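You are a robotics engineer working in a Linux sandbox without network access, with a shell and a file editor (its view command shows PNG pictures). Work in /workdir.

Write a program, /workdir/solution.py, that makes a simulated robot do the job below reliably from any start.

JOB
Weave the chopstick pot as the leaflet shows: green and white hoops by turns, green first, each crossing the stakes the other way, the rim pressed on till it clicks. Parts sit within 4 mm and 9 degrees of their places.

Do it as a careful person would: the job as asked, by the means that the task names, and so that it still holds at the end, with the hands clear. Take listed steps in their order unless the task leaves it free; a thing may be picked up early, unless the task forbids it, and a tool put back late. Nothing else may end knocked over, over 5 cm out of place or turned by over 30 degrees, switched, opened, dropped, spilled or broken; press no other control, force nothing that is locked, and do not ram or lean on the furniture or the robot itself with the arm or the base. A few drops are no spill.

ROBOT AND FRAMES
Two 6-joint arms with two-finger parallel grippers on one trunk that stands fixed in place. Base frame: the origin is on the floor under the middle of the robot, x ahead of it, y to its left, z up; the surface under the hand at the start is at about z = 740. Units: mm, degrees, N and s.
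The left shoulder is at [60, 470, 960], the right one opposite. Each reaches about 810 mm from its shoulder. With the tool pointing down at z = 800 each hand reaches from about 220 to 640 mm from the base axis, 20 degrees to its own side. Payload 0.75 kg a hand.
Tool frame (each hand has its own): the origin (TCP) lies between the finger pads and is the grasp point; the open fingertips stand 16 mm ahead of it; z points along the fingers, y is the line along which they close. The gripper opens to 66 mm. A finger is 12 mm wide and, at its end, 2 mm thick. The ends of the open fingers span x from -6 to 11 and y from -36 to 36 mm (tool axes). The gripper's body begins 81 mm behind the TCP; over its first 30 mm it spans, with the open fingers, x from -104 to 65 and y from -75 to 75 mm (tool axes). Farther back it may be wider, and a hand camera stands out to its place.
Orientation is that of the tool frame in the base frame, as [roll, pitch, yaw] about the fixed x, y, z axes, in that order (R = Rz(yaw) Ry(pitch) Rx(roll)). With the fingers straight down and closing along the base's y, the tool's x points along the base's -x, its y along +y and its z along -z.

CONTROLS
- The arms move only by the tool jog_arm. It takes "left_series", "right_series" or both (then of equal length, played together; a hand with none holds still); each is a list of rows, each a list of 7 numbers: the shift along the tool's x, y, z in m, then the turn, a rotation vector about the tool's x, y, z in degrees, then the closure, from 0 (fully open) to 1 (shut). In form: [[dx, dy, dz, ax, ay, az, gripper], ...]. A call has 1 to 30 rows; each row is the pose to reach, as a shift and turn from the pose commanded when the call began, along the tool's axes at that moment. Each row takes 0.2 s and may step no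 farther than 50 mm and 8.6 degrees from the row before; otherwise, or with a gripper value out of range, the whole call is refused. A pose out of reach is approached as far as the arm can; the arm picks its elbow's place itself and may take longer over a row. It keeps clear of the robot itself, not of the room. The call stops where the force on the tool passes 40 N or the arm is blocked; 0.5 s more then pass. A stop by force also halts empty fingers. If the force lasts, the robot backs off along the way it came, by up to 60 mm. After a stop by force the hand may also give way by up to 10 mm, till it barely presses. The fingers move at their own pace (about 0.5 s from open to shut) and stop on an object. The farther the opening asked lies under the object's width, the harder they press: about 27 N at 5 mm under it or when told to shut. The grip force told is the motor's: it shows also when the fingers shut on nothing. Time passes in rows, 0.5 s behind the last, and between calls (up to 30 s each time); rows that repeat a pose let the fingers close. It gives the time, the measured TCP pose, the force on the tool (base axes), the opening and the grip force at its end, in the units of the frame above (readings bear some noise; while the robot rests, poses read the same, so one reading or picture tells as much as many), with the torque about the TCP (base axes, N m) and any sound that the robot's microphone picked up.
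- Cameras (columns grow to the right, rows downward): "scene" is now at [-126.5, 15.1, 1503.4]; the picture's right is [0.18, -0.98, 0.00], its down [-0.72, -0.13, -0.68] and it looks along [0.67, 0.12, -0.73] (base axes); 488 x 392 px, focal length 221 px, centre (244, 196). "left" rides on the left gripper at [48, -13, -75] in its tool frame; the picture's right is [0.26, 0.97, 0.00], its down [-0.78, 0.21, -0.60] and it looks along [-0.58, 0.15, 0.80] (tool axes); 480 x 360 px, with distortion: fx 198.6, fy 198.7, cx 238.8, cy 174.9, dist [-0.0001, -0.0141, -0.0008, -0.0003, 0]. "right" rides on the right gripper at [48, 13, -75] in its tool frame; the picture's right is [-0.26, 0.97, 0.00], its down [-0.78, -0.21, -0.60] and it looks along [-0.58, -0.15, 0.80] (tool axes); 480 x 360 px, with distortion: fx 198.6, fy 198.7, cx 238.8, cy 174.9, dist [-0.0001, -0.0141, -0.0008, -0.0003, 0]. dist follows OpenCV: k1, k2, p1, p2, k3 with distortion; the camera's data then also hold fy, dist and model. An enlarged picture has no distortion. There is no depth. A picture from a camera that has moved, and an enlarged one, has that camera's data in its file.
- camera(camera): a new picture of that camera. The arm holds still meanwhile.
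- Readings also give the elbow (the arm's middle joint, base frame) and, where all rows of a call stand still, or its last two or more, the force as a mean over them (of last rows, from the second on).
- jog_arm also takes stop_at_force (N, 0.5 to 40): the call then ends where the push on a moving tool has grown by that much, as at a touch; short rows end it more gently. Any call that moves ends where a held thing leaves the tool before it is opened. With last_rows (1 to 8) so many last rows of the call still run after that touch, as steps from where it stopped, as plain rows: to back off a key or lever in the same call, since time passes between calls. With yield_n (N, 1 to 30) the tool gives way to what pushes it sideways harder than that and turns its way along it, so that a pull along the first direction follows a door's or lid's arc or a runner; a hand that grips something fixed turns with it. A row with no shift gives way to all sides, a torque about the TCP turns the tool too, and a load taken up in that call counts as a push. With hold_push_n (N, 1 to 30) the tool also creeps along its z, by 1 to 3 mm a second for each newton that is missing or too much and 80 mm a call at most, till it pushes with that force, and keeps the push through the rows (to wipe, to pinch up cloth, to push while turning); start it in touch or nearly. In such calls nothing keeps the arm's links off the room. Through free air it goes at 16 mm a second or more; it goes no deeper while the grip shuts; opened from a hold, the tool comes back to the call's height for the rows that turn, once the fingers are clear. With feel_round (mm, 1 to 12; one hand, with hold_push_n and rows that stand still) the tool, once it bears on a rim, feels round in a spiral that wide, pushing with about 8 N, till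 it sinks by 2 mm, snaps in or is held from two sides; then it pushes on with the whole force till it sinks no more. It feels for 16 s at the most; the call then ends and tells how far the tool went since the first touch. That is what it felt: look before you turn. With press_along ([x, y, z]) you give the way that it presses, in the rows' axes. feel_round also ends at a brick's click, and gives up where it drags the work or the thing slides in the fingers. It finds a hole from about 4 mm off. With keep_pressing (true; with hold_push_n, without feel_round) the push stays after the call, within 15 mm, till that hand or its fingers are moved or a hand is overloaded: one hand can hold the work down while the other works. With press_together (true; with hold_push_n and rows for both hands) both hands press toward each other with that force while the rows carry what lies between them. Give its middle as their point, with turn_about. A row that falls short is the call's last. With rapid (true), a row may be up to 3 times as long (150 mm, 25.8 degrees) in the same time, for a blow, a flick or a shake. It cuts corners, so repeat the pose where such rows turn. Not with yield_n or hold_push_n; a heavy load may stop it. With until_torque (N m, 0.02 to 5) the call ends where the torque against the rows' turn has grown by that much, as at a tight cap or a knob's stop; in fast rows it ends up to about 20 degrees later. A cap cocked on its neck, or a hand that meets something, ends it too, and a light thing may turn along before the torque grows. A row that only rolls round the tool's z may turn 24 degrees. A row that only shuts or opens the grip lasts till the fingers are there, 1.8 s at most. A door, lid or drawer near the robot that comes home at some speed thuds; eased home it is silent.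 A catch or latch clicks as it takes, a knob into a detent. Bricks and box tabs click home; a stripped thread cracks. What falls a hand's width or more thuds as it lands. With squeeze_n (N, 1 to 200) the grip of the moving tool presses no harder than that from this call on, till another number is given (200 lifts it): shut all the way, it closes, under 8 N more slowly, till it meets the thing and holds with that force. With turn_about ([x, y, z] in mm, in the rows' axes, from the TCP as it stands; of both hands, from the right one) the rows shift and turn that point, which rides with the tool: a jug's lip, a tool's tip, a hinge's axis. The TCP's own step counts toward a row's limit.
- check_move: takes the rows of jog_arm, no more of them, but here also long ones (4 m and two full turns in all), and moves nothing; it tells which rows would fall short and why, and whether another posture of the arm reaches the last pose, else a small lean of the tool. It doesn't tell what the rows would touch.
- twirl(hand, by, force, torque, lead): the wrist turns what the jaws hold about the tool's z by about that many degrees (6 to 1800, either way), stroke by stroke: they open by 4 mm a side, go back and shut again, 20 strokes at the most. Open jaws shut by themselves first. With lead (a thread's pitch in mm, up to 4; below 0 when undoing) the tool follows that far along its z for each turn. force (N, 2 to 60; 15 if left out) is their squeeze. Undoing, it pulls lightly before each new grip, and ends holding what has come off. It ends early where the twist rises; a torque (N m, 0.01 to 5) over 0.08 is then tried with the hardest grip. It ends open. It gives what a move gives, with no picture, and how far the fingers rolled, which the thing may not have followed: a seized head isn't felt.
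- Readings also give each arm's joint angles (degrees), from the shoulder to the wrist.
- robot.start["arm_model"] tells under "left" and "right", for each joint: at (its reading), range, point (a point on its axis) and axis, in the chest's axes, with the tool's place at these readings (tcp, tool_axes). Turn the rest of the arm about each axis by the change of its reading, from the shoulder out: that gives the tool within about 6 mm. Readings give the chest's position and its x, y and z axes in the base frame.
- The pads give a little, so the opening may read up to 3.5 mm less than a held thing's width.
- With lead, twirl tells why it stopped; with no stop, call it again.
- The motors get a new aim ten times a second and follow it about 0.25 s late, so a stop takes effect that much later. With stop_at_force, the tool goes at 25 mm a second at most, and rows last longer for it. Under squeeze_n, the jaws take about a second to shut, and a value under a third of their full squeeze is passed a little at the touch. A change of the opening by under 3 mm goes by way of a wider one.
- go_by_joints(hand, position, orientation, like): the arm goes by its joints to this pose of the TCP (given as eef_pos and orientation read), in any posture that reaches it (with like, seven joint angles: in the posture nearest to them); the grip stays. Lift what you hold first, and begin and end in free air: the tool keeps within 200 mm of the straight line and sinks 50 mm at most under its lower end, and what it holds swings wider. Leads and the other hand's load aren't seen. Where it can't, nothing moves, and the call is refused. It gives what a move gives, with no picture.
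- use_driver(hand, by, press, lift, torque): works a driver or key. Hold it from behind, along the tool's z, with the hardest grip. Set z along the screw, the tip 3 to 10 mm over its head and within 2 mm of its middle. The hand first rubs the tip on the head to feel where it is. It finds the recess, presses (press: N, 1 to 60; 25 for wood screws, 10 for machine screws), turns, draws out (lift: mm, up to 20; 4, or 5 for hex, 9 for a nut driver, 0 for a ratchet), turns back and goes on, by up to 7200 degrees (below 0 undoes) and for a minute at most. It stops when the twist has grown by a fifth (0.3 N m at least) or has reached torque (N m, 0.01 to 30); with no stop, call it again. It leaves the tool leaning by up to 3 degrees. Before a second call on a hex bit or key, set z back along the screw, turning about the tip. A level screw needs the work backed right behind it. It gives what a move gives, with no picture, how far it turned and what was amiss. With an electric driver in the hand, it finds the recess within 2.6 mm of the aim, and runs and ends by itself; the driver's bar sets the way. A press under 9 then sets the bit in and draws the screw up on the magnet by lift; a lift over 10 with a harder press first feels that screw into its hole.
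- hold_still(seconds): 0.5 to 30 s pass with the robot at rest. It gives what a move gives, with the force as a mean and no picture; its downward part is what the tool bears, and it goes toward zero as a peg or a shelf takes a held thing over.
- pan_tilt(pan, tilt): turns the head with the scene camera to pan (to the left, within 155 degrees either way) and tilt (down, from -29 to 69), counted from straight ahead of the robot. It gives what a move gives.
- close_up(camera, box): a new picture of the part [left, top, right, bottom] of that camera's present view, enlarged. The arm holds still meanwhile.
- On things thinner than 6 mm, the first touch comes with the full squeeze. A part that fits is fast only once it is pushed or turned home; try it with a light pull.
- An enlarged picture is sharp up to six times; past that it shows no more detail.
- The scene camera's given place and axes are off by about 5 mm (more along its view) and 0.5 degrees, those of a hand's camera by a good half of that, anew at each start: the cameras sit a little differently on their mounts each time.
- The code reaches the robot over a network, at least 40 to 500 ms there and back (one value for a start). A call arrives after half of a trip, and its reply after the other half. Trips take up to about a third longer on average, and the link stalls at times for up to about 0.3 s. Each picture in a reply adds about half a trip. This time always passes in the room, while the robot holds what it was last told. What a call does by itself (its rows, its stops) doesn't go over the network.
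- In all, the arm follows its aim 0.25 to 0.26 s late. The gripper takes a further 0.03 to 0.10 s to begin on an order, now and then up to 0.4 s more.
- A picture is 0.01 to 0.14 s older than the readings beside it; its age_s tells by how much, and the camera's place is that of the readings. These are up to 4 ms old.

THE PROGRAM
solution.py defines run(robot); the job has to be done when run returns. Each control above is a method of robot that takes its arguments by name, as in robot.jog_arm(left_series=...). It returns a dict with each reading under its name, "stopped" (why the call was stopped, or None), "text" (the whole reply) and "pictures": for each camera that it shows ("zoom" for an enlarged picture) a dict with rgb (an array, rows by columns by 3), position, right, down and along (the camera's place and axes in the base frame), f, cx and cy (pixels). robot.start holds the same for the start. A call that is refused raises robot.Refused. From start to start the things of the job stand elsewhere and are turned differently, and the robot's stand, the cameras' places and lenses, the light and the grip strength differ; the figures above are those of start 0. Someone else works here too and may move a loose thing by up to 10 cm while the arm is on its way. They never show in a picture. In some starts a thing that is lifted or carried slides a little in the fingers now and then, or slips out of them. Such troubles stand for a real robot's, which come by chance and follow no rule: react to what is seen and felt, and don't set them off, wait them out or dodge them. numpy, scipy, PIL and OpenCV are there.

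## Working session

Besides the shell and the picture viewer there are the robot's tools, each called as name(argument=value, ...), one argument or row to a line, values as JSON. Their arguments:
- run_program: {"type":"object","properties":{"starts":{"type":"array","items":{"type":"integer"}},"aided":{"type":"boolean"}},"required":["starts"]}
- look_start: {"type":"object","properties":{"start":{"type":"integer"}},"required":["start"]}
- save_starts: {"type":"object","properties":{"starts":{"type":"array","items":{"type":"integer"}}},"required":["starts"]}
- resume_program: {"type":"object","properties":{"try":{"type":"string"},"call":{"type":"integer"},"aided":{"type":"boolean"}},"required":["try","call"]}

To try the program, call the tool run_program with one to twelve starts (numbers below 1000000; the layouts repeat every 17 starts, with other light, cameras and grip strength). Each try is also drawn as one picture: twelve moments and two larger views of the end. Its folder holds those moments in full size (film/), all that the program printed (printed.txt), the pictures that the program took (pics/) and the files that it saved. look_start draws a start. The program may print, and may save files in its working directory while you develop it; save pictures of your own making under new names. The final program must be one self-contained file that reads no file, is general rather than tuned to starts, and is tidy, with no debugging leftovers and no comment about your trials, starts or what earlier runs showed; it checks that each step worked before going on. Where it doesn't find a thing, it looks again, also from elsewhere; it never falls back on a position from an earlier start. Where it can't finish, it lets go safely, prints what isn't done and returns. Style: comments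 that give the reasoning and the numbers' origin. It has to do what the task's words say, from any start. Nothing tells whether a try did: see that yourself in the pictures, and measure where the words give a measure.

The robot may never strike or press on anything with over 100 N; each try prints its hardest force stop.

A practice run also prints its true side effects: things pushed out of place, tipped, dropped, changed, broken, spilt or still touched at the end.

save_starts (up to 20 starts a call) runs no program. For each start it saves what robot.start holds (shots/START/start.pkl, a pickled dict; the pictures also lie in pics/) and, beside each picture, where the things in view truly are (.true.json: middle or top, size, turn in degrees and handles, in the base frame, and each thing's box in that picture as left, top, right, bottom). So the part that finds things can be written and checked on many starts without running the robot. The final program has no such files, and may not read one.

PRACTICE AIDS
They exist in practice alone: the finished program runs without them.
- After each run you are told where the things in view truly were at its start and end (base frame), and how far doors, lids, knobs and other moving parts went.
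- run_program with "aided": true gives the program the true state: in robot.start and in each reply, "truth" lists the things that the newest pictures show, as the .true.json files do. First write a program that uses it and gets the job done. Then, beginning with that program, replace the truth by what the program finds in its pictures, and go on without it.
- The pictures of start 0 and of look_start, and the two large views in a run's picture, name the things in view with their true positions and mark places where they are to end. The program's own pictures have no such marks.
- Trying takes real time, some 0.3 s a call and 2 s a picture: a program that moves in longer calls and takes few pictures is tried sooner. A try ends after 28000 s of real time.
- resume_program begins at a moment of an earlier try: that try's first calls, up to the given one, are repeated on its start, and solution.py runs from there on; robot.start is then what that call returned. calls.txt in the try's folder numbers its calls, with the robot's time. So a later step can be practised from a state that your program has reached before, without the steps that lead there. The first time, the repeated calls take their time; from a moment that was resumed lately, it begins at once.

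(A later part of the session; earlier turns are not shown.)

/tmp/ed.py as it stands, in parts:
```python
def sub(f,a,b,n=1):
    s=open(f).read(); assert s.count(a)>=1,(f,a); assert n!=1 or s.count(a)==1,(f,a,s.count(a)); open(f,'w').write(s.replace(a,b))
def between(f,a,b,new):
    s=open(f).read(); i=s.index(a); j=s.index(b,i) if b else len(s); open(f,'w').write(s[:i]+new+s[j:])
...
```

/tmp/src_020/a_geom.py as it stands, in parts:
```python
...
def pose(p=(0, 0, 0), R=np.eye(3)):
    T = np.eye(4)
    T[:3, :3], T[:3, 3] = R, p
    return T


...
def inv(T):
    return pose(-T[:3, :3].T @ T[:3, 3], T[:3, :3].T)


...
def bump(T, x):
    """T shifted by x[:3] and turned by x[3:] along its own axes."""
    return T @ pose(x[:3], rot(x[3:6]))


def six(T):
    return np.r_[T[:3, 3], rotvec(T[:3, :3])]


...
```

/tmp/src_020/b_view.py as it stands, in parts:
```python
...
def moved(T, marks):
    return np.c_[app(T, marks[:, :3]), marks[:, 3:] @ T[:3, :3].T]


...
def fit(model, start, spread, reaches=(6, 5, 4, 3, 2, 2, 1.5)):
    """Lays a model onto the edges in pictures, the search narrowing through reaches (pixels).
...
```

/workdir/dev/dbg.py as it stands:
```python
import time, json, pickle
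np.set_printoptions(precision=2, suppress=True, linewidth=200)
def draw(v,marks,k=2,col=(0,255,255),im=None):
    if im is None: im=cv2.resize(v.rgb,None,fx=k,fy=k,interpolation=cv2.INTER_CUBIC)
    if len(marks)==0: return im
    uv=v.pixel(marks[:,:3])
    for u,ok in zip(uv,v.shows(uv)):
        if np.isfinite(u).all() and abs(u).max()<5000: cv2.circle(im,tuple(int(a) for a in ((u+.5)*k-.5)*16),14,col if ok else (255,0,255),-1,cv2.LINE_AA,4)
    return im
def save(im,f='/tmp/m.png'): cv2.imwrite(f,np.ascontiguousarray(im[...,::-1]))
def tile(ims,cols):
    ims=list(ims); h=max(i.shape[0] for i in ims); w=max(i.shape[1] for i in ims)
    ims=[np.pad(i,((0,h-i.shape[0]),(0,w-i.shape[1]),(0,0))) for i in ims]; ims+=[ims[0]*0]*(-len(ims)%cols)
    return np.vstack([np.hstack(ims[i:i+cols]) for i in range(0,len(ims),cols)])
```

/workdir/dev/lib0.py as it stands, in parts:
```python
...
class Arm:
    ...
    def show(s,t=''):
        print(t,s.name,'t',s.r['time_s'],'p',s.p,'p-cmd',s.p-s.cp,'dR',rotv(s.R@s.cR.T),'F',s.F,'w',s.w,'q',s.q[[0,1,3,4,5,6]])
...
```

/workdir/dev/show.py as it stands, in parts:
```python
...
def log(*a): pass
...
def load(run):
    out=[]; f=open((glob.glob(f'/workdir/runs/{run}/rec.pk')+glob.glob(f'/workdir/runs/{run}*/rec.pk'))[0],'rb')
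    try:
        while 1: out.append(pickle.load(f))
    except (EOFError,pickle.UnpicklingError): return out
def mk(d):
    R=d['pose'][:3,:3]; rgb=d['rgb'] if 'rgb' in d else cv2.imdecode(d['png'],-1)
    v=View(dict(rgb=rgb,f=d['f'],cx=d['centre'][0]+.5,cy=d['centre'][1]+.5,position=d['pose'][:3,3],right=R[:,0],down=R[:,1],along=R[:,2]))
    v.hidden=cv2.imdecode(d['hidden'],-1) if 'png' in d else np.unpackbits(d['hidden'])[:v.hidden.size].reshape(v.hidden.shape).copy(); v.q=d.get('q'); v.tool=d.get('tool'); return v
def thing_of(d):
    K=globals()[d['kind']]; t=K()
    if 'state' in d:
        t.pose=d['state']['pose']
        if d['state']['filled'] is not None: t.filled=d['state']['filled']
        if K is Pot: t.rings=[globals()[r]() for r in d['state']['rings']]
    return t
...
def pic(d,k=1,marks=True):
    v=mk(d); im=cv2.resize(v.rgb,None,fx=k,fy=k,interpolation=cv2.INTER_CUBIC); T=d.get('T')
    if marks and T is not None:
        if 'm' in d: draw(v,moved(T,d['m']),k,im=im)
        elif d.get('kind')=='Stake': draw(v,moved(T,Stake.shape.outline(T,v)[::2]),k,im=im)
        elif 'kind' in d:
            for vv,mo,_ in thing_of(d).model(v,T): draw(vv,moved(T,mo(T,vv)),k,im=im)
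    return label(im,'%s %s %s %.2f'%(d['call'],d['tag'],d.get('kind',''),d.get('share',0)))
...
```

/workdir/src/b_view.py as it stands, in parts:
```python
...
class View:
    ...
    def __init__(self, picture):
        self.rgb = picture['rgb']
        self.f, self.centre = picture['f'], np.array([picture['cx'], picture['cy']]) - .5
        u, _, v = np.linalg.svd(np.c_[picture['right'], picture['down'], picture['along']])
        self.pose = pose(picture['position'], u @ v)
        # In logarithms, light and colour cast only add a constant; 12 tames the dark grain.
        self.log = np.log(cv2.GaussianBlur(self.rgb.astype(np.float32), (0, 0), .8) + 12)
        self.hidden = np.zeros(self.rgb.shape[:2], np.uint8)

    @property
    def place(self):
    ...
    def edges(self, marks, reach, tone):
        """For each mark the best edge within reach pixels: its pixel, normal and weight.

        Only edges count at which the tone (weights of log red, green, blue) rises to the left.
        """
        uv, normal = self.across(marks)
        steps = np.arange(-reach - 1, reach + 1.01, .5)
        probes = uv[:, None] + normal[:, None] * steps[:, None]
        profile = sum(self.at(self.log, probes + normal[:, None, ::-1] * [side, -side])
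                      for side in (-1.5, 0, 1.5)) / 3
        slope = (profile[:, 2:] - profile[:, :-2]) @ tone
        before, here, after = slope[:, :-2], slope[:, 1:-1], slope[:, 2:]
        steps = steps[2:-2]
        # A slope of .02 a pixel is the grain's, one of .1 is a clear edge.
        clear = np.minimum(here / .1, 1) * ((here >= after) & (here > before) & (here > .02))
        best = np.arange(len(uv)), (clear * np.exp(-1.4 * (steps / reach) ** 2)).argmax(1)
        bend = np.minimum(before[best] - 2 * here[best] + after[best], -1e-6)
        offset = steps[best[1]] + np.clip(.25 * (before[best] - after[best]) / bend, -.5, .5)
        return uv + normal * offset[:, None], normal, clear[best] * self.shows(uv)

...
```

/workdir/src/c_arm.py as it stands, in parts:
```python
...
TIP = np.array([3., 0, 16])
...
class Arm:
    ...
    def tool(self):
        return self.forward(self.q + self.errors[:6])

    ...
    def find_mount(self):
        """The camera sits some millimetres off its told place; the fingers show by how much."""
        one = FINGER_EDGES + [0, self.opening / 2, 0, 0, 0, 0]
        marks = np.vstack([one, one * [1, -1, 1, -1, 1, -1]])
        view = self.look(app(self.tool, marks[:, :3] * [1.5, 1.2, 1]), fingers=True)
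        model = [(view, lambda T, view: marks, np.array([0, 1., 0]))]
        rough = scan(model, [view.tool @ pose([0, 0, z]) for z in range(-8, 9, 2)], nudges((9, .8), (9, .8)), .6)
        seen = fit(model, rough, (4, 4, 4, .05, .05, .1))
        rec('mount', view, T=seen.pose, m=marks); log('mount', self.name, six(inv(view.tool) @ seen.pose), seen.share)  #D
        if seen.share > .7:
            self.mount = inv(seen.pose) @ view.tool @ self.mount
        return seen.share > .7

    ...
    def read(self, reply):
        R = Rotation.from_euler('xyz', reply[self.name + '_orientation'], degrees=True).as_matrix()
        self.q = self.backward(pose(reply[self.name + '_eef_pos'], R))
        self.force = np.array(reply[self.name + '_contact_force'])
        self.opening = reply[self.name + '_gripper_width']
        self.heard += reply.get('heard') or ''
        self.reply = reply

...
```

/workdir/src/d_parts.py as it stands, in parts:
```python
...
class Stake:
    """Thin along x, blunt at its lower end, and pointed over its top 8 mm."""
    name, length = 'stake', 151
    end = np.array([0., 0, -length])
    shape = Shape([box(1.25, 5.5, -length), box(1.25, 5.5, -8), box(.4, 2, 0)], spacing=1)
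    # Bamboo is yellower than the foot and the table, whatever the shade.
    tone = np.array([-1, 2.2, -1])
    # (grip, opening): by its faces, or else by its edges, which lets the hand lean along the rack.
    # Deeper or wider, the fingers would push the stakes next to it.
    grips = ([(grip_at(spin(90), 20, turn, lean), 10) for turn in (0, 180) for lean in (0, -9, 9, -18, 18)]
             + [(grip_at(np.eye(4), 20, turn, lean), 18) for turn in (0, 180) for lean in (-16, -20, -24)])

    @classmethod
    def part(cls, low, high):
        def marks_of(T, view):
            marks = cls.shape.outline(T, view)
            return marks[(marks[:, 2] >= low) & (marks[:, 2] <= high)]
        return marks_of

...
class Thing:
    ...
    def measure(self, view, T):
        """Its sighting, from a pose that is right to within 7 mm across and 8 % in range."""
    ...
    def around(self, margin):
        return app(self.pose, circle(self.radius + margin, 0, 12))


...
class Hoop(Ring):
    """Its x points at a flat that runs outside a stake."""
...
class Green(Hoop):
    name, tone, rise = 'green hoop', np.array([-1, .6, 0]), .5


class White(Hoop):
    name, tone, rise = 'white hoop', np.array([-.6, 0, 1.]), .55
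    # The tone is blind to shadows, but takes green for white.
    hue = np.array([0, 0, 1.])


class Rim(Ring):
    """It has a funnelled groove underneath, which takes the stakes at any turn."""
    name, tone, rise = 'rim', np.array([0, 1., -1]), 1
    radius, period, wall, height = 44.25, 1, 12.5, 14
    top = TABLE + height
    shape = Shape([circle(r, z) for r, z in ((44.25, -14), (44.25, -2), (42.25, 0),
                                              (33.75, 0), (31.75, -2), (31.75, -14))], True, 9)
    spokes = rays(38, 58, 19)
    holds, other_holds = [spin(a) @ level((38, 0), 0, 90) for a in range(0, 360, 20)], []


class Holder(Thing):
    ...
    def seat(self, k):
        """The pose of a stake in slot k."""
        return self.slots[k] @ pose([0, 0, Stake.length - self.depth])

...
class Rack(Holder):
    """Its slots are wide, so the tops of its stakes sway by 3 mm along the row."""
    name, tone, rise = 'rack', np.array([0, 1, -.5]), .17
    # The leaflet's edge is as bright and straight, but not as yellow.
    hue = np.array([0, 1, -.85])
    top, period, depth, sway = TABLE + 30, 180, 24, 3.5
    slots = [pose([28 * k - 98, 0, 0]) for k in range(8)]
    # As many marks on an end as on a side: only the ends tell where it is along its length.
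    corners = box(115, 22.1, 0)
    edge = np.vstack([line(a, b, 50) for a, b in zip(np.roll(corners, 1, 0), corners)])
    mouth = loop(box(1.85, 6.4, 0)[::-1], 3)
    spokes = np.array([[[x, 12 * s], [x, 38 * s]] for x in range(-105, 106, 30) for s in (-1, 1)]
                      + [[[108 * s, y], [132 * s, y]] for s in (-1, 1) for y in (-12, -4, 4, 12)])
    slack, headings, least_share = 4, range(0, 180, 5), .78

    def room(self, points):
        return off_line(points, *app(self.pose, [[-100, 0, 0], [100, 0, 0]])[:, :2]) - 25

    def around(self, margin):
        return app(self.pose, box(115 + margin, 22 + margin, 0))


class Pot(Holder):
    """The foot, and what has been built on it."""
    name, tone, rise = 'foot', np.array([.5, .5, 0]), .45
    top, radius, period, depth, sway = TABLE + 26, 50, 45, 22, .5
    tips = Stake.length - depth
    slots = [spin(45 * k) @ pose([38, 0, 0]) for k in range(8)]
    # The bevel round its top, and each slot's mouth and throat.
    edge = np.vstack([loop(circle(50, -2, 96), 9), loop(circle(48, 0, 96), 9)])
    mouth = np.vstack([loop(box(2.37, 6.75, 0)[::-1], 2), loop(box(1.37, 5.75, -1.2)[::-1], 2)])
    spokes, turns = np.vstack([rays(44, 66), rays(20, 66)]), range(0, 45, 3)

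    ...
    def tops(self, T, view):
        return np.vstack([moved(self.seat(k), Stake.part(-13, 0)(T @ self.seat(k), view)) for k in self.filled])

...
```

View /tmp/m.png

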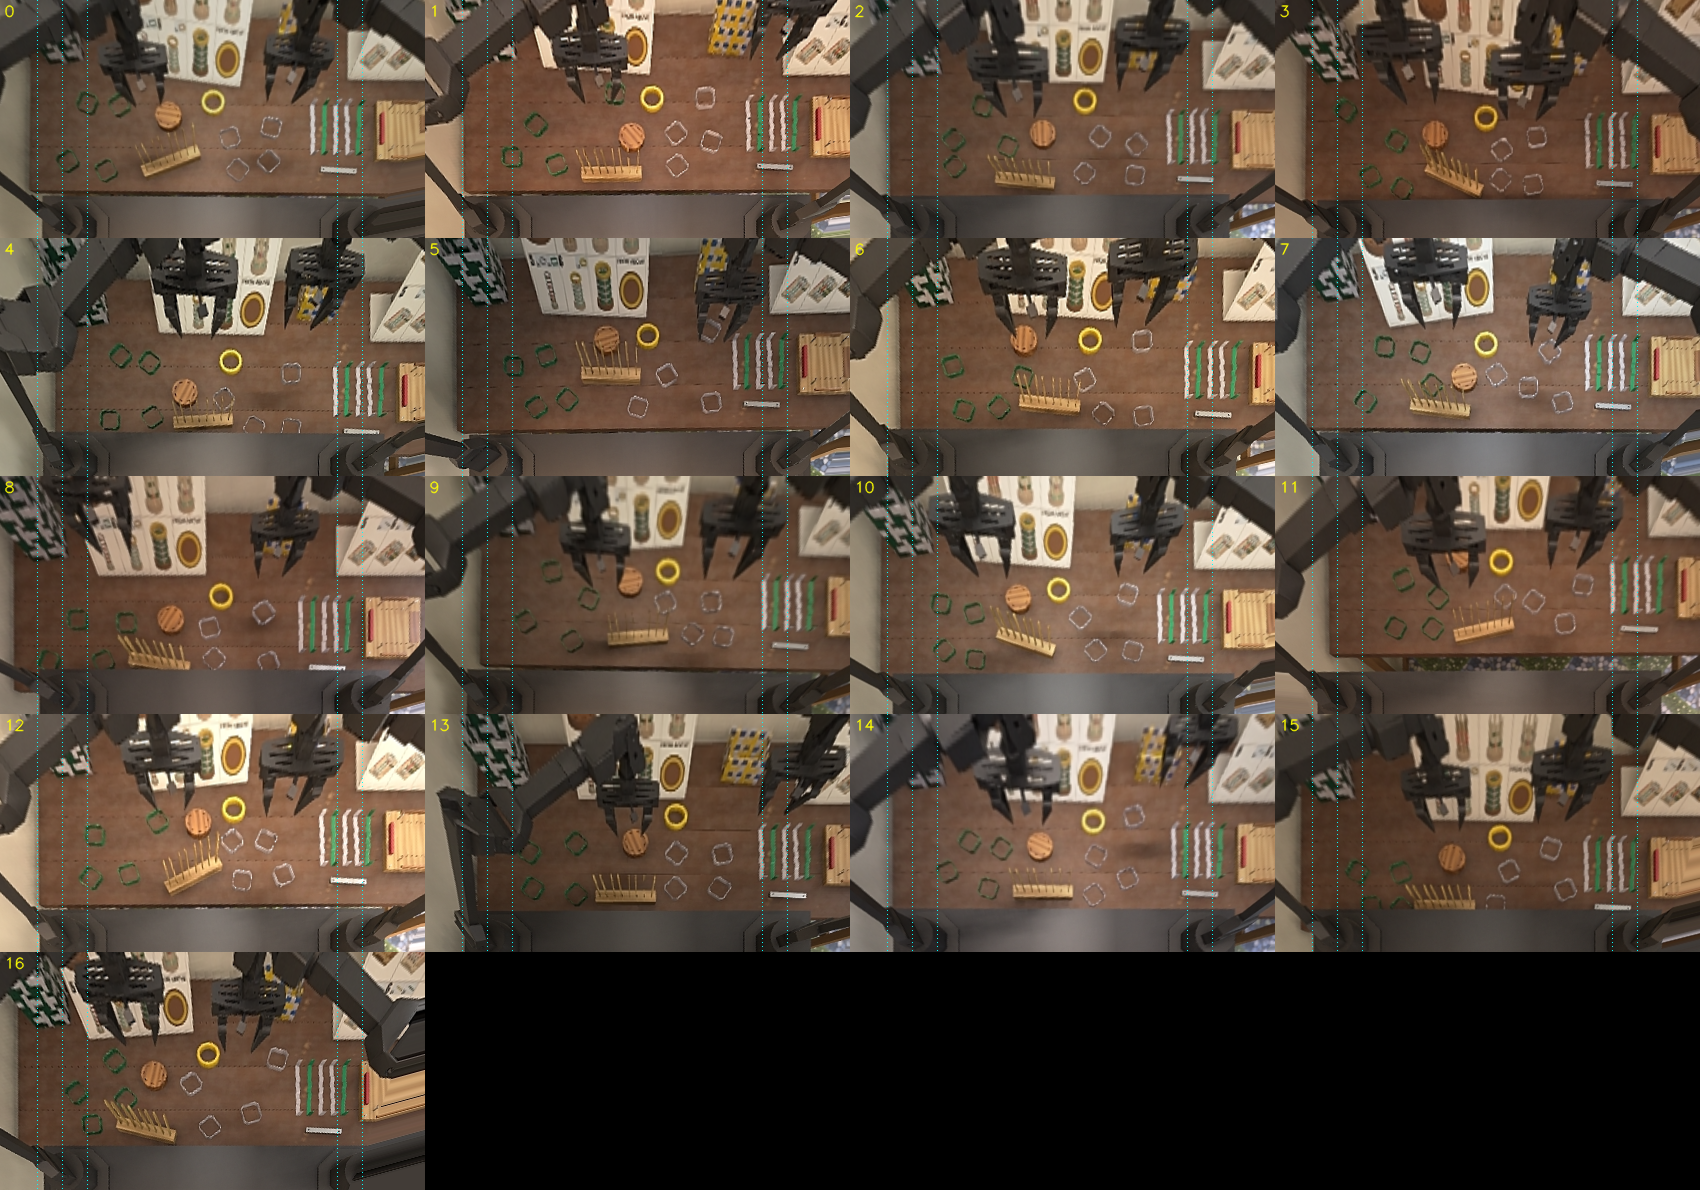

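```bash
cd /workdir; cat > dev/slides.py <<'E'
import sys,re,glob,numpy as np
np.set_printoptions(precision=1,suppress=True,linewidth=200)
def vecs(l): return [np.array(v.split(),float) for v in re.findall(r'\[([^\]]*)\]',l)]
n=0
for run in sorted(glob.glob('/workdir/runs/%s*'%sys.argv[1])):
    prev=None
    for l in open(run+'/log.txt'):
        w=l.split()
        if len(w)<3: continue
        if w[2] in('weave','plant'): prev=w[2]
        if w[2]=='held' and prev:
            v=vecs(l)[0]; n+=1
            if abs(v[3:]).max()>2 or abs(v[:3]).max()>2.5: print(run[-9:],w[0],prev,w[3],v,w[-2],w[-1])
            prev=None
print(n)
E
python3 dev/slides.py 021; python3 - <<'E'
exec(open('/workdir/dev/show.py').read().split("if __name__")[0])
for s,name in ((2,'foot'),(9,'hoop'),(11,'hoop')):
    seen=set()
    for d in load('021_start%d'%s):
        if d['call']>50: break
        for o in d.get('truth',[]):
            k=(tuple(o['centre']),o['yaw'])
            if name in o['name'] and k not in seen and o['centre'][1]>0: seen.add(k); print(s,d['call'],k)
E
```

```text
21_start1 322 weave green [-1.6 -1.8  0.6  3.5 -3.8  0.2] 0.91 0.3
1_start12 390 plant stake [ 1.   0.6  0.  -0.6  3.7  0.2] 0.97 10.0
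1_start13 295 weave green [ 0.1  0.3 -1.6  3.4  3.1  1.4] 0.82 0.4
1_start13 457 weave green [ 0.   0.5 -2.9 -4.2 -2.2  0.2] 0.84 0.3
21_start4 472 weave white [ 0.1  0.  -2.7  3.7  1.3 -0. ] 0.96 0.5
21_start6 176 plant stake [-0.  -0.6  0.   2.1  0.2  0.1] 0.93 1.1
138
2 5 ((452.0, 68.0, 753.0), -174.0)
2 41 ((393.0, 40.0, 753.0), -173.0)
9 5 ((332.0, 271.0, 747.0), -102.0)
9 5 ((405.0, 454.0, 747.0), 79.0)
9 5 ((500.0, 207.0, 747.0), -67.0)
9 5 ((605.0, 354.0, 747.0), 148.0)
9 43 ((460.0, 147.0, 747.0), -68.0)
11 5 ((385.0, 220.0, 747.0), -82.0)
11 5 ((387.0, 368.0, 747.0), -73.0)
11 5 ((506.0, 199.0, 747.0), -90.0)
11 5 ((576.0, 336.0, 747.0), 69.0)
11 41 ((521.0, 353.0, 747.0), 69.0)
```

```bash
cd /workdir; cp -r src /tmp/src_021; cat /tmp/ed.py; cat > /tmp/e1.py <<'E'
exec(open('/tmp/ed.py').read())
sub(B,"""        self.log = np.log(cv2.GaussianBlur(self.rgb.astype(np.float32), (0, 0), .8) + 12)
""","""        log = np.log(cv2.GaussianBlur(self.rgb.astype(np.float32), (0, 0), .8) + 12)
        # A fourth channel is zero on all kinds of wood, and grows toward green.
        self.log = np.dstack([log, np.maximum(log[..., 1] - log[..., 0] + .2, 0)])
""")
sub(B,"(weights of log red, green, blue)","(weights of the log channels)")
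sub(B,"np.array([0, 1., 0])","np.array([0, 1., 0, 0])") if 0 else None
sub(A,"np.array([0, 1., 0]))]","np.array([0, 1., 0, 0]))]")
sub(D,"""    # Bamboo is yellower than the foot and the table, whatever the shade.
    tone = np.array([-1, 2.2, -1])""","""    # Bamboo is yellower than the foot, the table and the hoops, whatever the shade.
    tone = np.array([-1, 2.2, -1, -1.5])""")
sub(D,"np.array([-1, .6, 0])","np.array([-1, .6, 0, 0])")
sub(D,"np.array([-.6, 0, 1.])","np.array([-.6, 0, 1, 0])")
sub(D,"np.array([0, 0, 1.])","np.array([0, 0, 1., 0])")
sub(D,"np.array([0, 1., -1])","np.array([0, 1., -1, 0])")
sub(D,"np.array([0, 1, -.5])","np.array([0, 1, -.5, 0])")
sub(D,"np.array([0, 1, -.85])","np.array([0, 1, -.85, 0])")
sub(D,"np.array([.5, .5, 0])","np.array([.5, .5, 0, 0])")
E
python3 /tmp/e1.py; cat > /tmp/a.py <<'E'
exec(open('/workdir/dev/show.py').read().split("if __name__")[0])
ims=[]
for run,c in (('021_start1',477),('021_start12',681),('021_start6',438),('021_start4',553),('021_start10',401),('021_start13',458)):
    d=[d for d in load(run) if d['tag']=='see' and d['call']==c][0]; v=mk(d)
    t=v.log@Stake.tone; t=np.clip((t-np.median(t)+.4)*200,0,255).astype(np.uint8)
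    ims+=[pic(d),np.dstack([t]*3)]
save(tile(ims,4))
E
python3 /tmp/a.py
```

```text
def sub(f,a,b,n=1):
    s=open(f).read(); assert s.count(a)>=1,(f,a); assert n!=1 or s.count(a)==1,(f,a,s.count(a)); open(f,'w').write(s.replace(a,b))
def between(f,a,b,new):
    s=open(f).read(); i=s.index(a); j=s.index(b,i) if b else len(s); open(f,'w').write(s[:i]+new+s[j:])
A='/workdir/src/c_arm.py'; B='/workdir/src/b_view.py'; D='/workdir/src/d_parts.py'; E='/workdir/src/e_job.py'; G='/workdir/src/a_geom.py'
```

View /tmp/m.png

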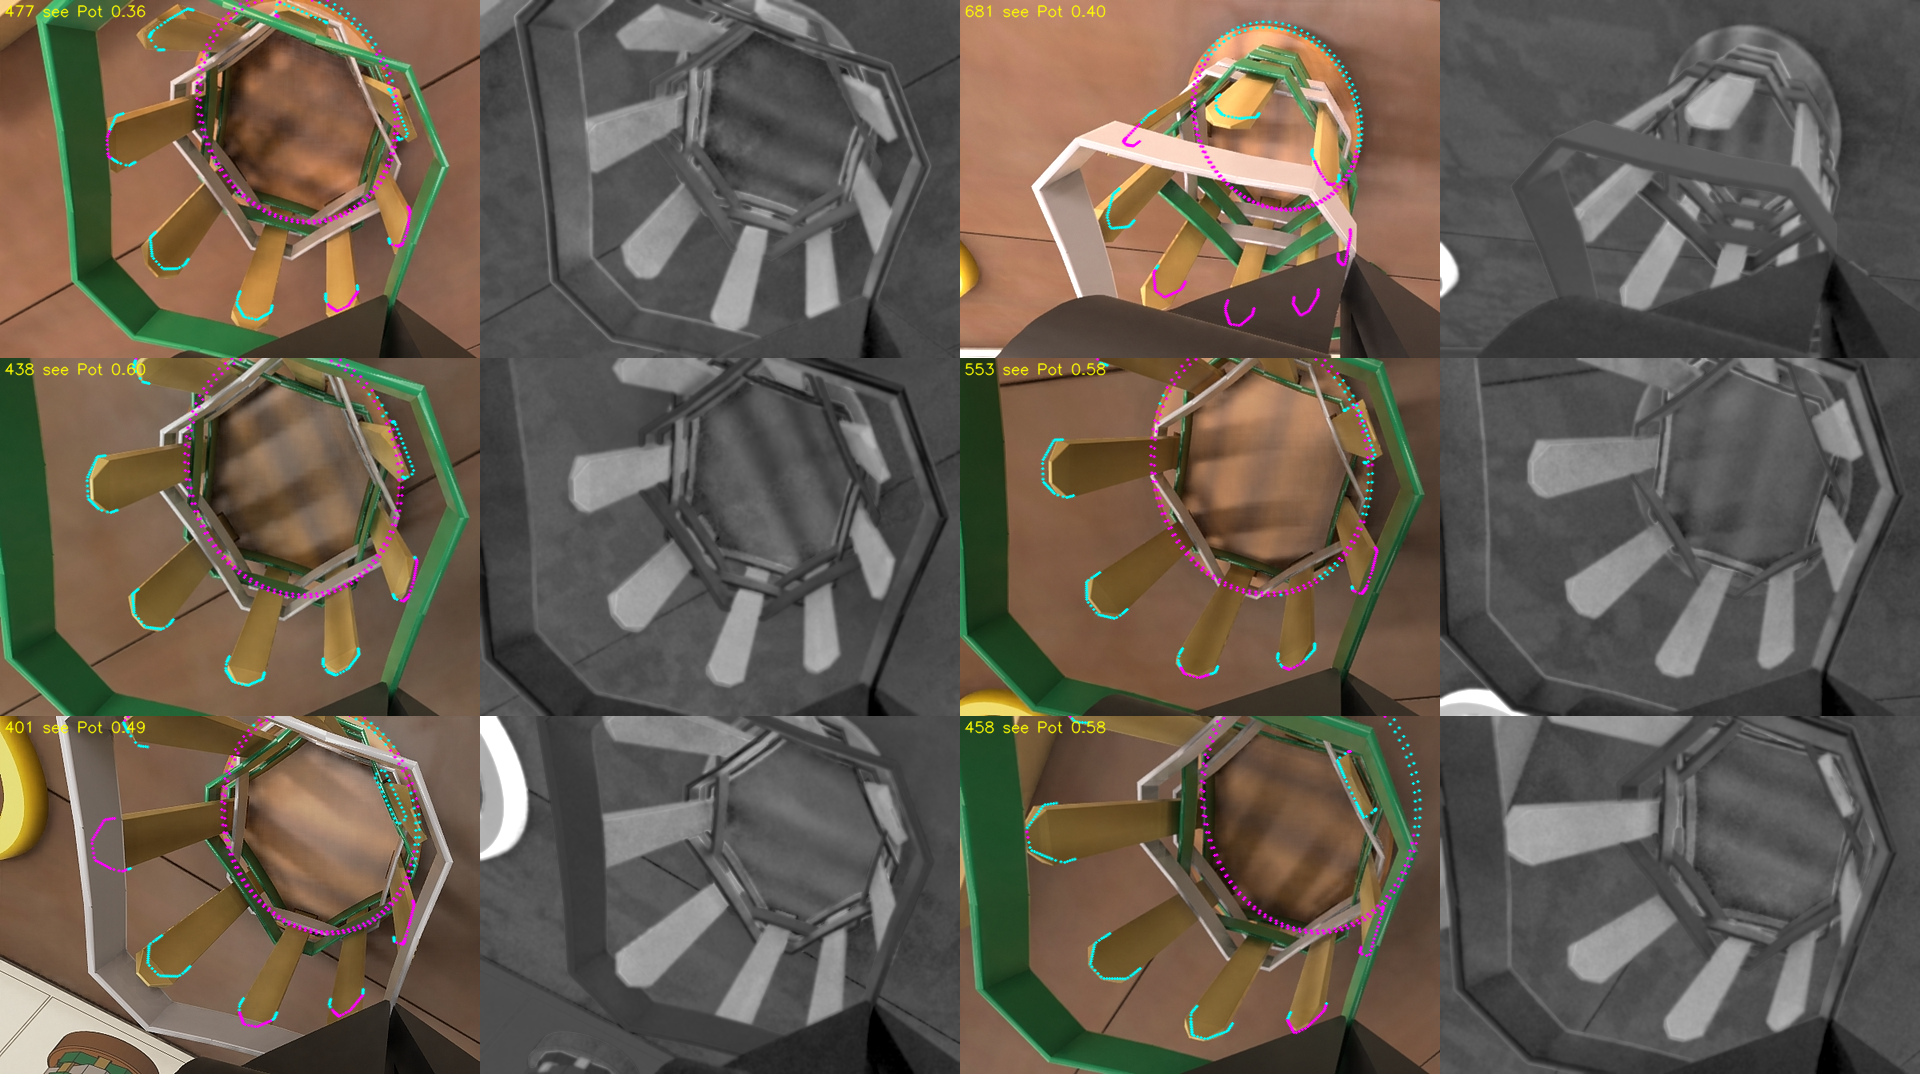

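```bash
cd /workdir; cat > /tmp/e2.py <<'E'
exec(open('/tmp/ed.py').read())
between(D,"    def tops(self, T, view):","    def around(self, margin):\n        heights","""    def stakes(self, T, view):
        \"\"\"Their outlines above the hoops; along the shafts every third mark will do.\"\"\"
        parts = [Stake.part(Hoop.pitch * len(self.rings) + 3 - self.tips, 0)(T @ self.seat(k), view) for k in self.filled]
        return np.vstack([moved(self.seat(k), marks[(marks[:, 2] > -9) | (np.arange(len(marks)) % 3 == 0)])
                          for k, marks in zip(self.filled, parts)])

    def model(self, view, T=None):
        \"\"\"Once all stakes stand, it is they that matter; hoops hide the foot.\"\"\"
        return super().model(view, T) * (len(self.rings) < FOOT) + [(view, self.stakes, Stake.tone)] * (len(self.filled) == 8)

""")
E
python3 /tmp/e2.py; cat > /tmp/a.py <<'E'
exec(open('/workdir/dev/show.py').read().split("if __name__")[0])
from multiprocessing import Pool
def work(a):
    global FOOT
    run,FOOT=a; out=[]
    for d in load(run):
        if d['tag']=='see' and d['kind']=='Pot' and len(d['state']['filled'])==8:
            t=thing_of(d); v=mk(d); s=t.measure(v,d['T0'])
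            tip=pose([0,0,129])
            out.append((run,d['call'],len(t.rings),s.share,d['share'],six(inv(d['T0']@tip)@s.pose@tip),s.pose))
    return out
runs=['021_start%d'%s for s in (1,2,4,5,6,10,12,13)]
for F in (9,1):
    with Pool(8) as p: O=sum(p.map(work,[(r,F) for r in runs]),[])
    pickle.dump(O,open('/tmp/O%d.pk'%F,'wb'))
    for n in range(6):
        o=[x for x in O if x[2]==n]; print(F,n,len(o),'share',np.percentile([x[3] for x in o],[0,10,50]),'old',np.percentile([x[4] for x in o],[0,10,50]),'|d|',np.percentile(abs(np.array([x[5] for x in o])),50,axis=0))
E
nproc; time python3 /tmp/a.py
```

```text
2
9 0 46 share [0.68 0.74 0.84] old [0.6  0.69 0.8 ] |d| [0.21 0.28 0.39 0.06 0.08 0.12]
9 1 45 share [0.75 0.76 0.81] old [0.57 0.68 0.79] |d| [0.31 0.23 0.47 0.07 0.09 0.2 ]
9 2 43 share [0.68 0.73 0.82] old [0.5  0.63 0.77] |d| [0.15 0.24 0.39 0.1  0.12 0.17]
9 3 35 share [0.65 0.68 0.8 ] old [0.49 0.68 0.81] |d| [0.2  0.24 0.3  0.06 0.06 0.15]
9 4 24 share [0.62 0.73 0.79] old [0.28 0.41 0.73] |d| [0.17 0.27 0.84 0.15 0.12 0.27]
9 5 6 share [0.6  0.62 0.67] old [0.4  0.56 0.74] |d| [0.55 0.81 1.4  0.41 0.23 0.47]
1 0 46 share [0.68 0.74 0.84] old [0.6  0.69 0.8 ] |d| [0.21 0.28 0.39 0.06 0.08 0.12]
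1 1 45 share [0.7  0.74 0.81] old [0.57 0.68 0.79] |d| [0.28 0.24 0.53 0.24 0.23 0.2 ]
1 2 43 share [0.69 0.72 0.83] old [0.5  0.63 0.77] |d| [0.16 0.24 0.41 0.14 0.17 0.19]
1 3 35 share [0.53 0.72 0.8 ] old [0.49 0.68 0.81] |d| [0.22 0.2  0.35 0.26 0.16 0.12]
1 4 24 share [0.61 0.7  0.78] old [0.28 0.41 0.73] |d| [0.22 0.36 0.74 0.32 0.22 0.25]
1 5 6 share [0.71 0.72 0.75] old [0.4  0.56 0.74] |d| [0.65 0.92 1.57 0.27 0.72 0.28]
real	3m59.751s
user	7m26.080s
sys	0m7.253s
```

```bash
cd /workdir; cat > /tmp/a.py <<'E'
exec(open('/workdir/dev/show.py').read().split("if __name__")[0])
FOOT=9
O=pickle.load(open('/tmp/O9.pk','rb')); O.sort(key=lambda x:x[3]); ims=[]
for x in O[:5]+[O[100]]:
    d=[d for d in load(x[0]) if d['tag']=='see' and d['call']==x[1]][0]; d['T']=x[6]; d['share']=x[3]; ims.append(pic(d,1.33)); print(x[:4],x[5])
save(tile(ims,3))
E
python3 /tmp/a.py
```

```text
('021_start12', 681, 5, np.float64(0.6047430830039525)) [-0.64  0.08 -2.26 -0.2   0.08 -0.51]
('021_start6', 438, 4, np.float64(0.6231155778894473)) [ 0.17  1.23  2.55 -0.52 -0.11 -0.47]
('021_start10', 498, 4, np.float64(0.6246719160104987)) [-0.04  0.07 -3.34 -0.15  0.35 -0.33]
('021_start12', 668, 5, np.float64(0.6311475409836066)) [-0.46  0.79  1.33 -0.41 -0.23 -0.49]
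('021_start12', 665, 5, np.float64(0.6504065040650406)) [-0.14  0.38  0.47 -0.38  0.08  0.5 ]
('021_start4', 629, 2, np.float64(0.8098591549295775)) [-0.41  0.44 -1.28  0.03  0.02 -0.22]
```

View /tmp/m.png

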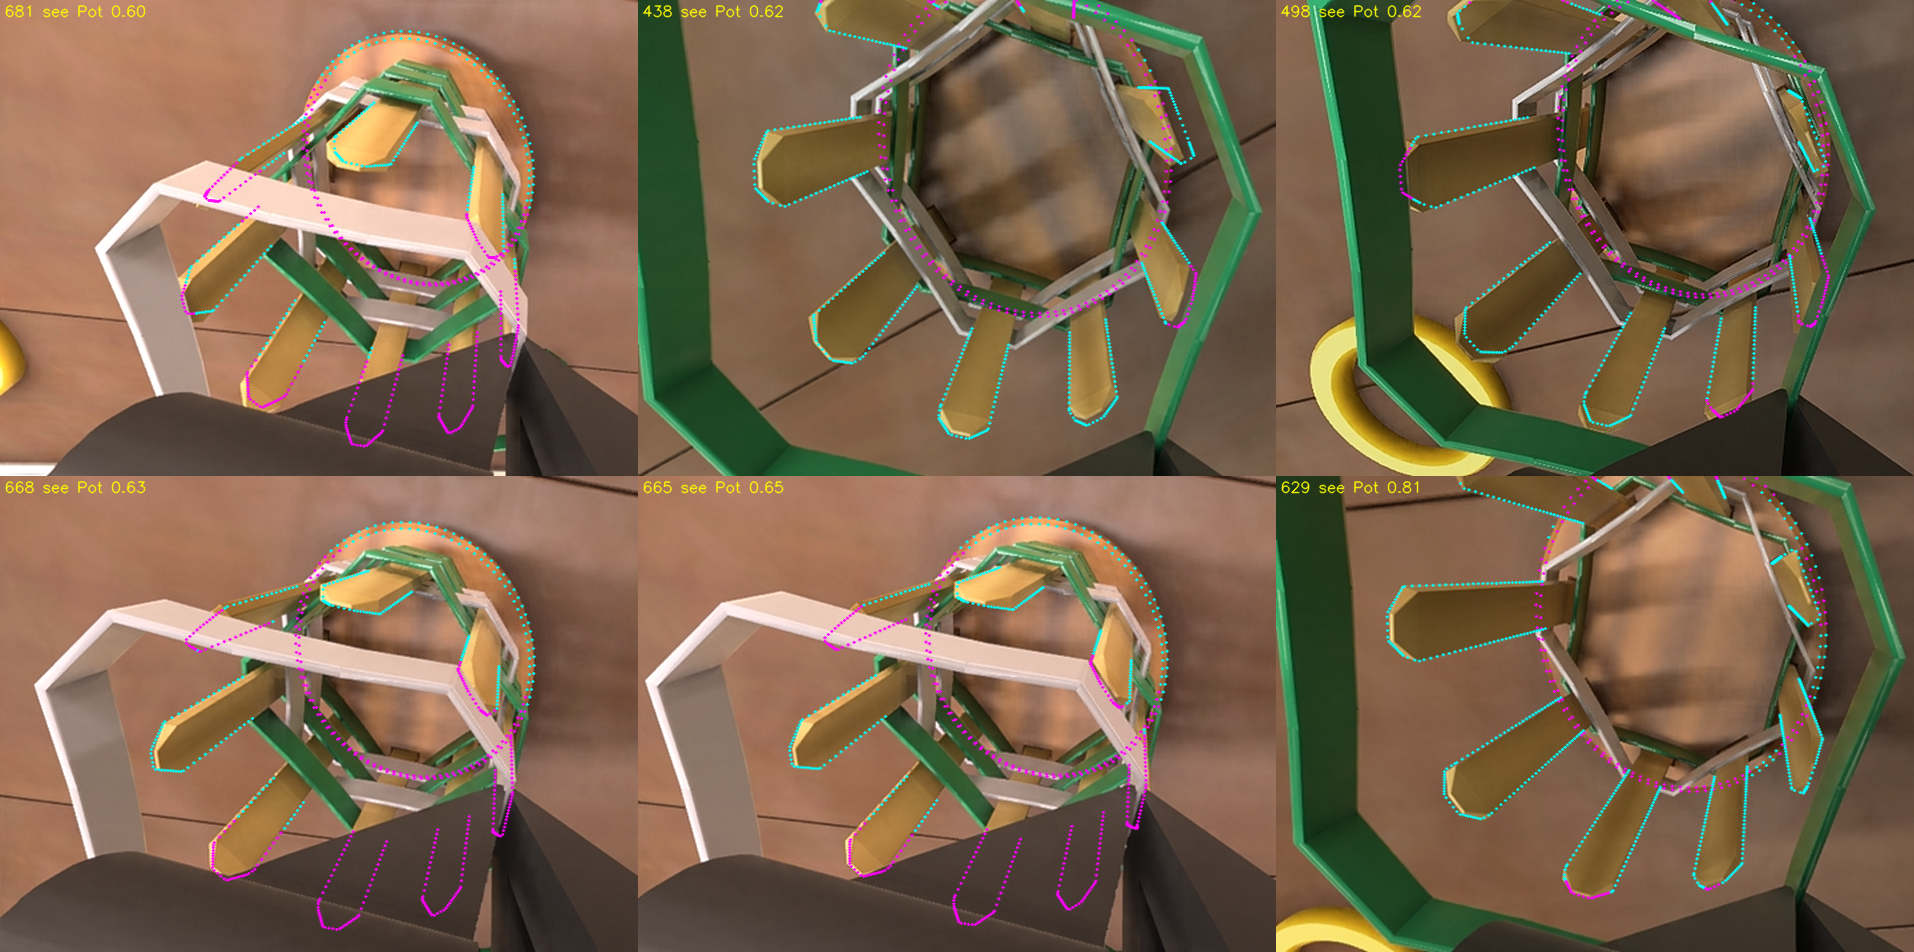

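```bash
cd /workdir; sed -i 's/return super().model(view, T) \* (len(self.rings) < FOOT) + /return super().model(view, T) + /; s/"""Once all stakes stand, it is they that matter; hoops hide the foot."""/"""Once all stakes stand, it is they that matter."""/' src/d_parts.py; cat > /tmp/a.py <<'E'
exec(open('/workdir/dev/show.py').read().split("if __name__")[0])
from multiprocessing import Pool
def work(run):
    out=[]
    for d in load(run):
        if d['tag']=='held' and d['kind']!='Stake' and .4<d['share']<.82:
            t=thing_of(d); v=mk(d); tips=v.tool@pose(TIP); hold=inv(tips)@d['T']
            res=[fit(t.model(v),bump(tips,[0,0,0,a,b,0])@hold,(4,4,4,6,6,6),(8,6,4,3,2,2,1.5)) for a,b in((0,0),(4,0),(-4,0),(0,4),(0,-4))]
            best=max(res,key=lambda s:s.share)
            out.append((run,d['call'],d['kind'],d['share'],best.share,six(inv(d['T'])@best.pose),best.pose))
    return out
runs=['021_start%d'%s for s in (1,2,4,5,6,10,12,13)]
with Pool(2) as p: O=sum(p.map(work,runs),[])
pickle.dump(O,open('/tmp/O.pk','wb')); print(len(O))
for x in O:
    if abs(x[5][3:]).max()>1.5: print(x[0][4:],x[1],x[2],'%.2f %.2f'%x[3:5],x[5])
E
time python3 /tmp/a.py
```

```text
58
start1 318 Green 0.80 0.96 [-1.68 -1.85  0.99  3.95 -4.23  0.32]
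start1 468 Green 0.68 0.93 [-0.91  0.85  2.55 -3.32 -3.13  0.  ]
start1 472 Green 0.62 0.88 [-1.05  0.98  2.47 -3.05 -3.9   0.01]
start6 436 Green 0.64 0.93 [-1.31  0.87  2.19 -2.91 -3.71 -0.26]
real	0m6.086s
user	0m10.304s
sys	0m0.607s
```

```bash
cd /workdir; awk '$1>=512 && $1<=527' runs/021_start2/log.txt | grep -v "trim\|see left" | cut -c1-170; grep -h "   down \[\|   poised \[.*\]$\| deep " runs/021_start{1,5,6}/log.txt | grep -v "     poised" | cut -c1-110 | head -18; cat dev/plan_test.py | head -60
```

```text
 512  1026    deep [ 1.07 -1.97 -9.39  1.37  1.28 -0.26] [ 2.3 -3.8  5.5]
 513  1028   !! left None ['heard: thud'] {'heard': 'thud'}
 516  1033 --- step
 516  1033 take white hoop left False lean 23.27 [ -73.64   66.84   49.38   26.66   58.26 -136.71]
 525  1054   !! left None ["left hand out of reach, approached as far as the arm can: row 4 (row 4: the arm would meet the robot's body; short by 6.0 mm and 0.0 degrees)"
 525  1054 TROUBLE the left arm was stopped: None
 527  1060 rise left [-0.02  0.49  0.29 -0.   -0.13 -0.09]
 527  1060 --- step
 527  1060 take white hoop left False lean 15.0 [-66.73  62.73  55.62   7.01  46.58 -24.11]
 327   706    poised [ 0.3  -0.07  5.02 -0.44 -0.62 -0.21]
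 328   709    down [ 0.01 -0.76 -1.53 -0.04 -0.07 -0.2 ] [-1.3  1.2  2.9]
 331   713    down [-0.03 -0.3  -5.37 -0.03  0.47 -0.64] [-4.1  2.1  3.5]
 334   718    deep [ 0.65  0.87 -9.63  0.42  0.45 -0.89] [-2.6  2.4  3.6]
 358   772    poised [-0.03 -0.19  5.99 -0.6   0.07 -0.09]
 359   775    down [ 0.07  0.22 -3.98  0.33  0.02 -0.08] [-5.2  4.5  2.3]
 362   781    deep [ 0.23  0.63 -9.16  1.04  0.19 -0.3 ] [-3.3  3.2  3. ]
 386   834    poised [ 0.83  0.26  6.64 -0.45 -0.24 -0.12]
 387   837    down [ 0.89 -0.47 -2.41  0.03  0.22 -0.13] [ 3.  -3.3  5.9]
 390   842    down [-0.    0.4  -6.17  0.78  0.56 -0.48] [-3.3  4.5  0.7]
 393   847    deep [-0.47  0.42 -8.01  1.59  0.41 -0.19] [ 4.7 -3.8  6.7]
 412   896   down [-2.66  1.66 -4.2  -0.14 -0.37 -0.07] [-11.4 -12.3   7.3]
 450   981    poised [ 0.35 -0.54  5.67 -0.73 -0.   -0.08]
 451   984    down [-1.07 -0.49 -2.76  0.13  0.01 -0.14] [-2.5  3.7  2.7]
 454   990    deep [ -0.7    0.78 -10.71   1.42   0.04  -0.29] [-4.5  3.7  2.5]
  53   150   down [-0.1  -0.22 -0.57  0.15  0.05 -0.11] [-6.9  7.3  5.1]
 347   696    poised [ 1.35  0.15  5.75 -0.25 -0.71 -0.08]
 348   698    down [-0.1   0.52 -4.98  0.14  0.38 -0.15] [-6.9  1.6  1.1]
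exec(open('/workdir/dev/show.py').read().split("if __name__")[0])
import pickle
sys.path.insert(0,'/workdir/dev'); from layouts import things
class Fake: pass
def setup(s,seed=0):
    rng=np.random.default_rng(seed+s*100); r=Fake(); r.start=pickle.load(open(f'/workdir/shots/{s}/start.pkl','rb'))
    J=Job(r); th=things(s); st=np.array([t['centre'] for t in th if 'stake' in t['name']])
    f=[t for t in th if 'foot' in t['name']][0]; J.pot.pose=level(f['centre'],766,f['yaw']+rng.uniform(0,45))
    J.rack.pose=level(st.mean(0),770,heading(st[-1]-st[0]))
    hs=sorted([t for t in th if 'hoop' in t['name']],key=lambda t:-t['centre'][1])
    for i,t in enumerate(hs):
        h=(Green if i<4 else White)(); h.pose=level(t['centre'],h.top,rng.uniform(0,90)); J.rings.append(h)
    mid=np.mean([t['centre'][:2] for t in hs[4:]],0)
    for K in (White,Rim):
        while 1:
            p=mid+rng.uniform([-20,-200],[200,100])
            if all(t.room(p)>62 for t in J.things) and norm(p-J.right.shoulder[:2])<640: break
        h=K(); h.pose=level(p,h.top,rng.uniform(0,90)); J.rings.append(h)
    J.chart(); return J
def simulate(s,seed=0):
    t0=time.time(); J=setup(s,seed); out=[]; L=J.left
    def take_ring(ring,arm,G,hold,ferrying=False):
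        J.rings.remove(ring); lean='%d/%d'%(round(180-tilt(hold)),round(180-tilt(G)))
        if ferrying:
            c,T=J.best_place(arm,ring,hold); ring.pose=T; J.rings.append(ring); out.append(f'{ring.name[0]}{arm.name[0].upper()}{lean}>{L.distance(T):.0f}')
        else:
            n=len(J.pot.rings); c=min(J.strain(arm,J.pot.pose@level((0,0),143,t)@inv(hold),10,J.solids(J.pot),lift=25) for t in range(45*n,45*n+360,max(ring.period,30)))
            J.pot.rings.append(ring); out.append(f'[{ring.name[0]}{lean}]' if c<40 else f'[{ring.name[0]}{lean}:{c:.0f}]')
    J.take_ring=take_ring
    try:
        while L.distance(J.pot.pose)>NEAR_ENOUGH:
            t=time.time(); goal,T,bl=J.plan_drag(); J.corridor=J.pot.pose[:2,3].copy(),goal
            if bl: J.ferry(bl[0]); continue
            out.append(f'drag{norm(goal-J.pot.pose[:2,3]):.0f}/{180-tilt(T):.0f}({time.time()-t:.1f}s)'); J.pot.pose[:2,3]=goal; J.corridor=None
        out.append('pot%.0f'%L.distance(J.pot.pose))
        while J.rack.filled:
            k,G,o=J.best_stake(); c,j,turn=J.best_slot(inv(G),o); J.rack.filled.remove(k); J.pot.filled.add(j)
            out.append(f'{j}'+('w' if o>10 else '')+(f'/{180-tilt(G):.0f}' if tilt(G)<179 else ''))
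        for i in range(30):
            if len(J.pot.rings)==9: break
            J.take_next_ring()
    except Trouble as e: out.append('FAIL '+str(e))
    print(s,' '.join(out).replace('0/0',''),'%.0fs'%(time.time()-t0),flush=True)
if __name__=='__main__':
    for s in (eval(sys.argv[1]) if len(sys.argv)>1 else range(17)): simulate(s,int(sys.argv[2]) if len(sys.argv)>2 else 0)
```

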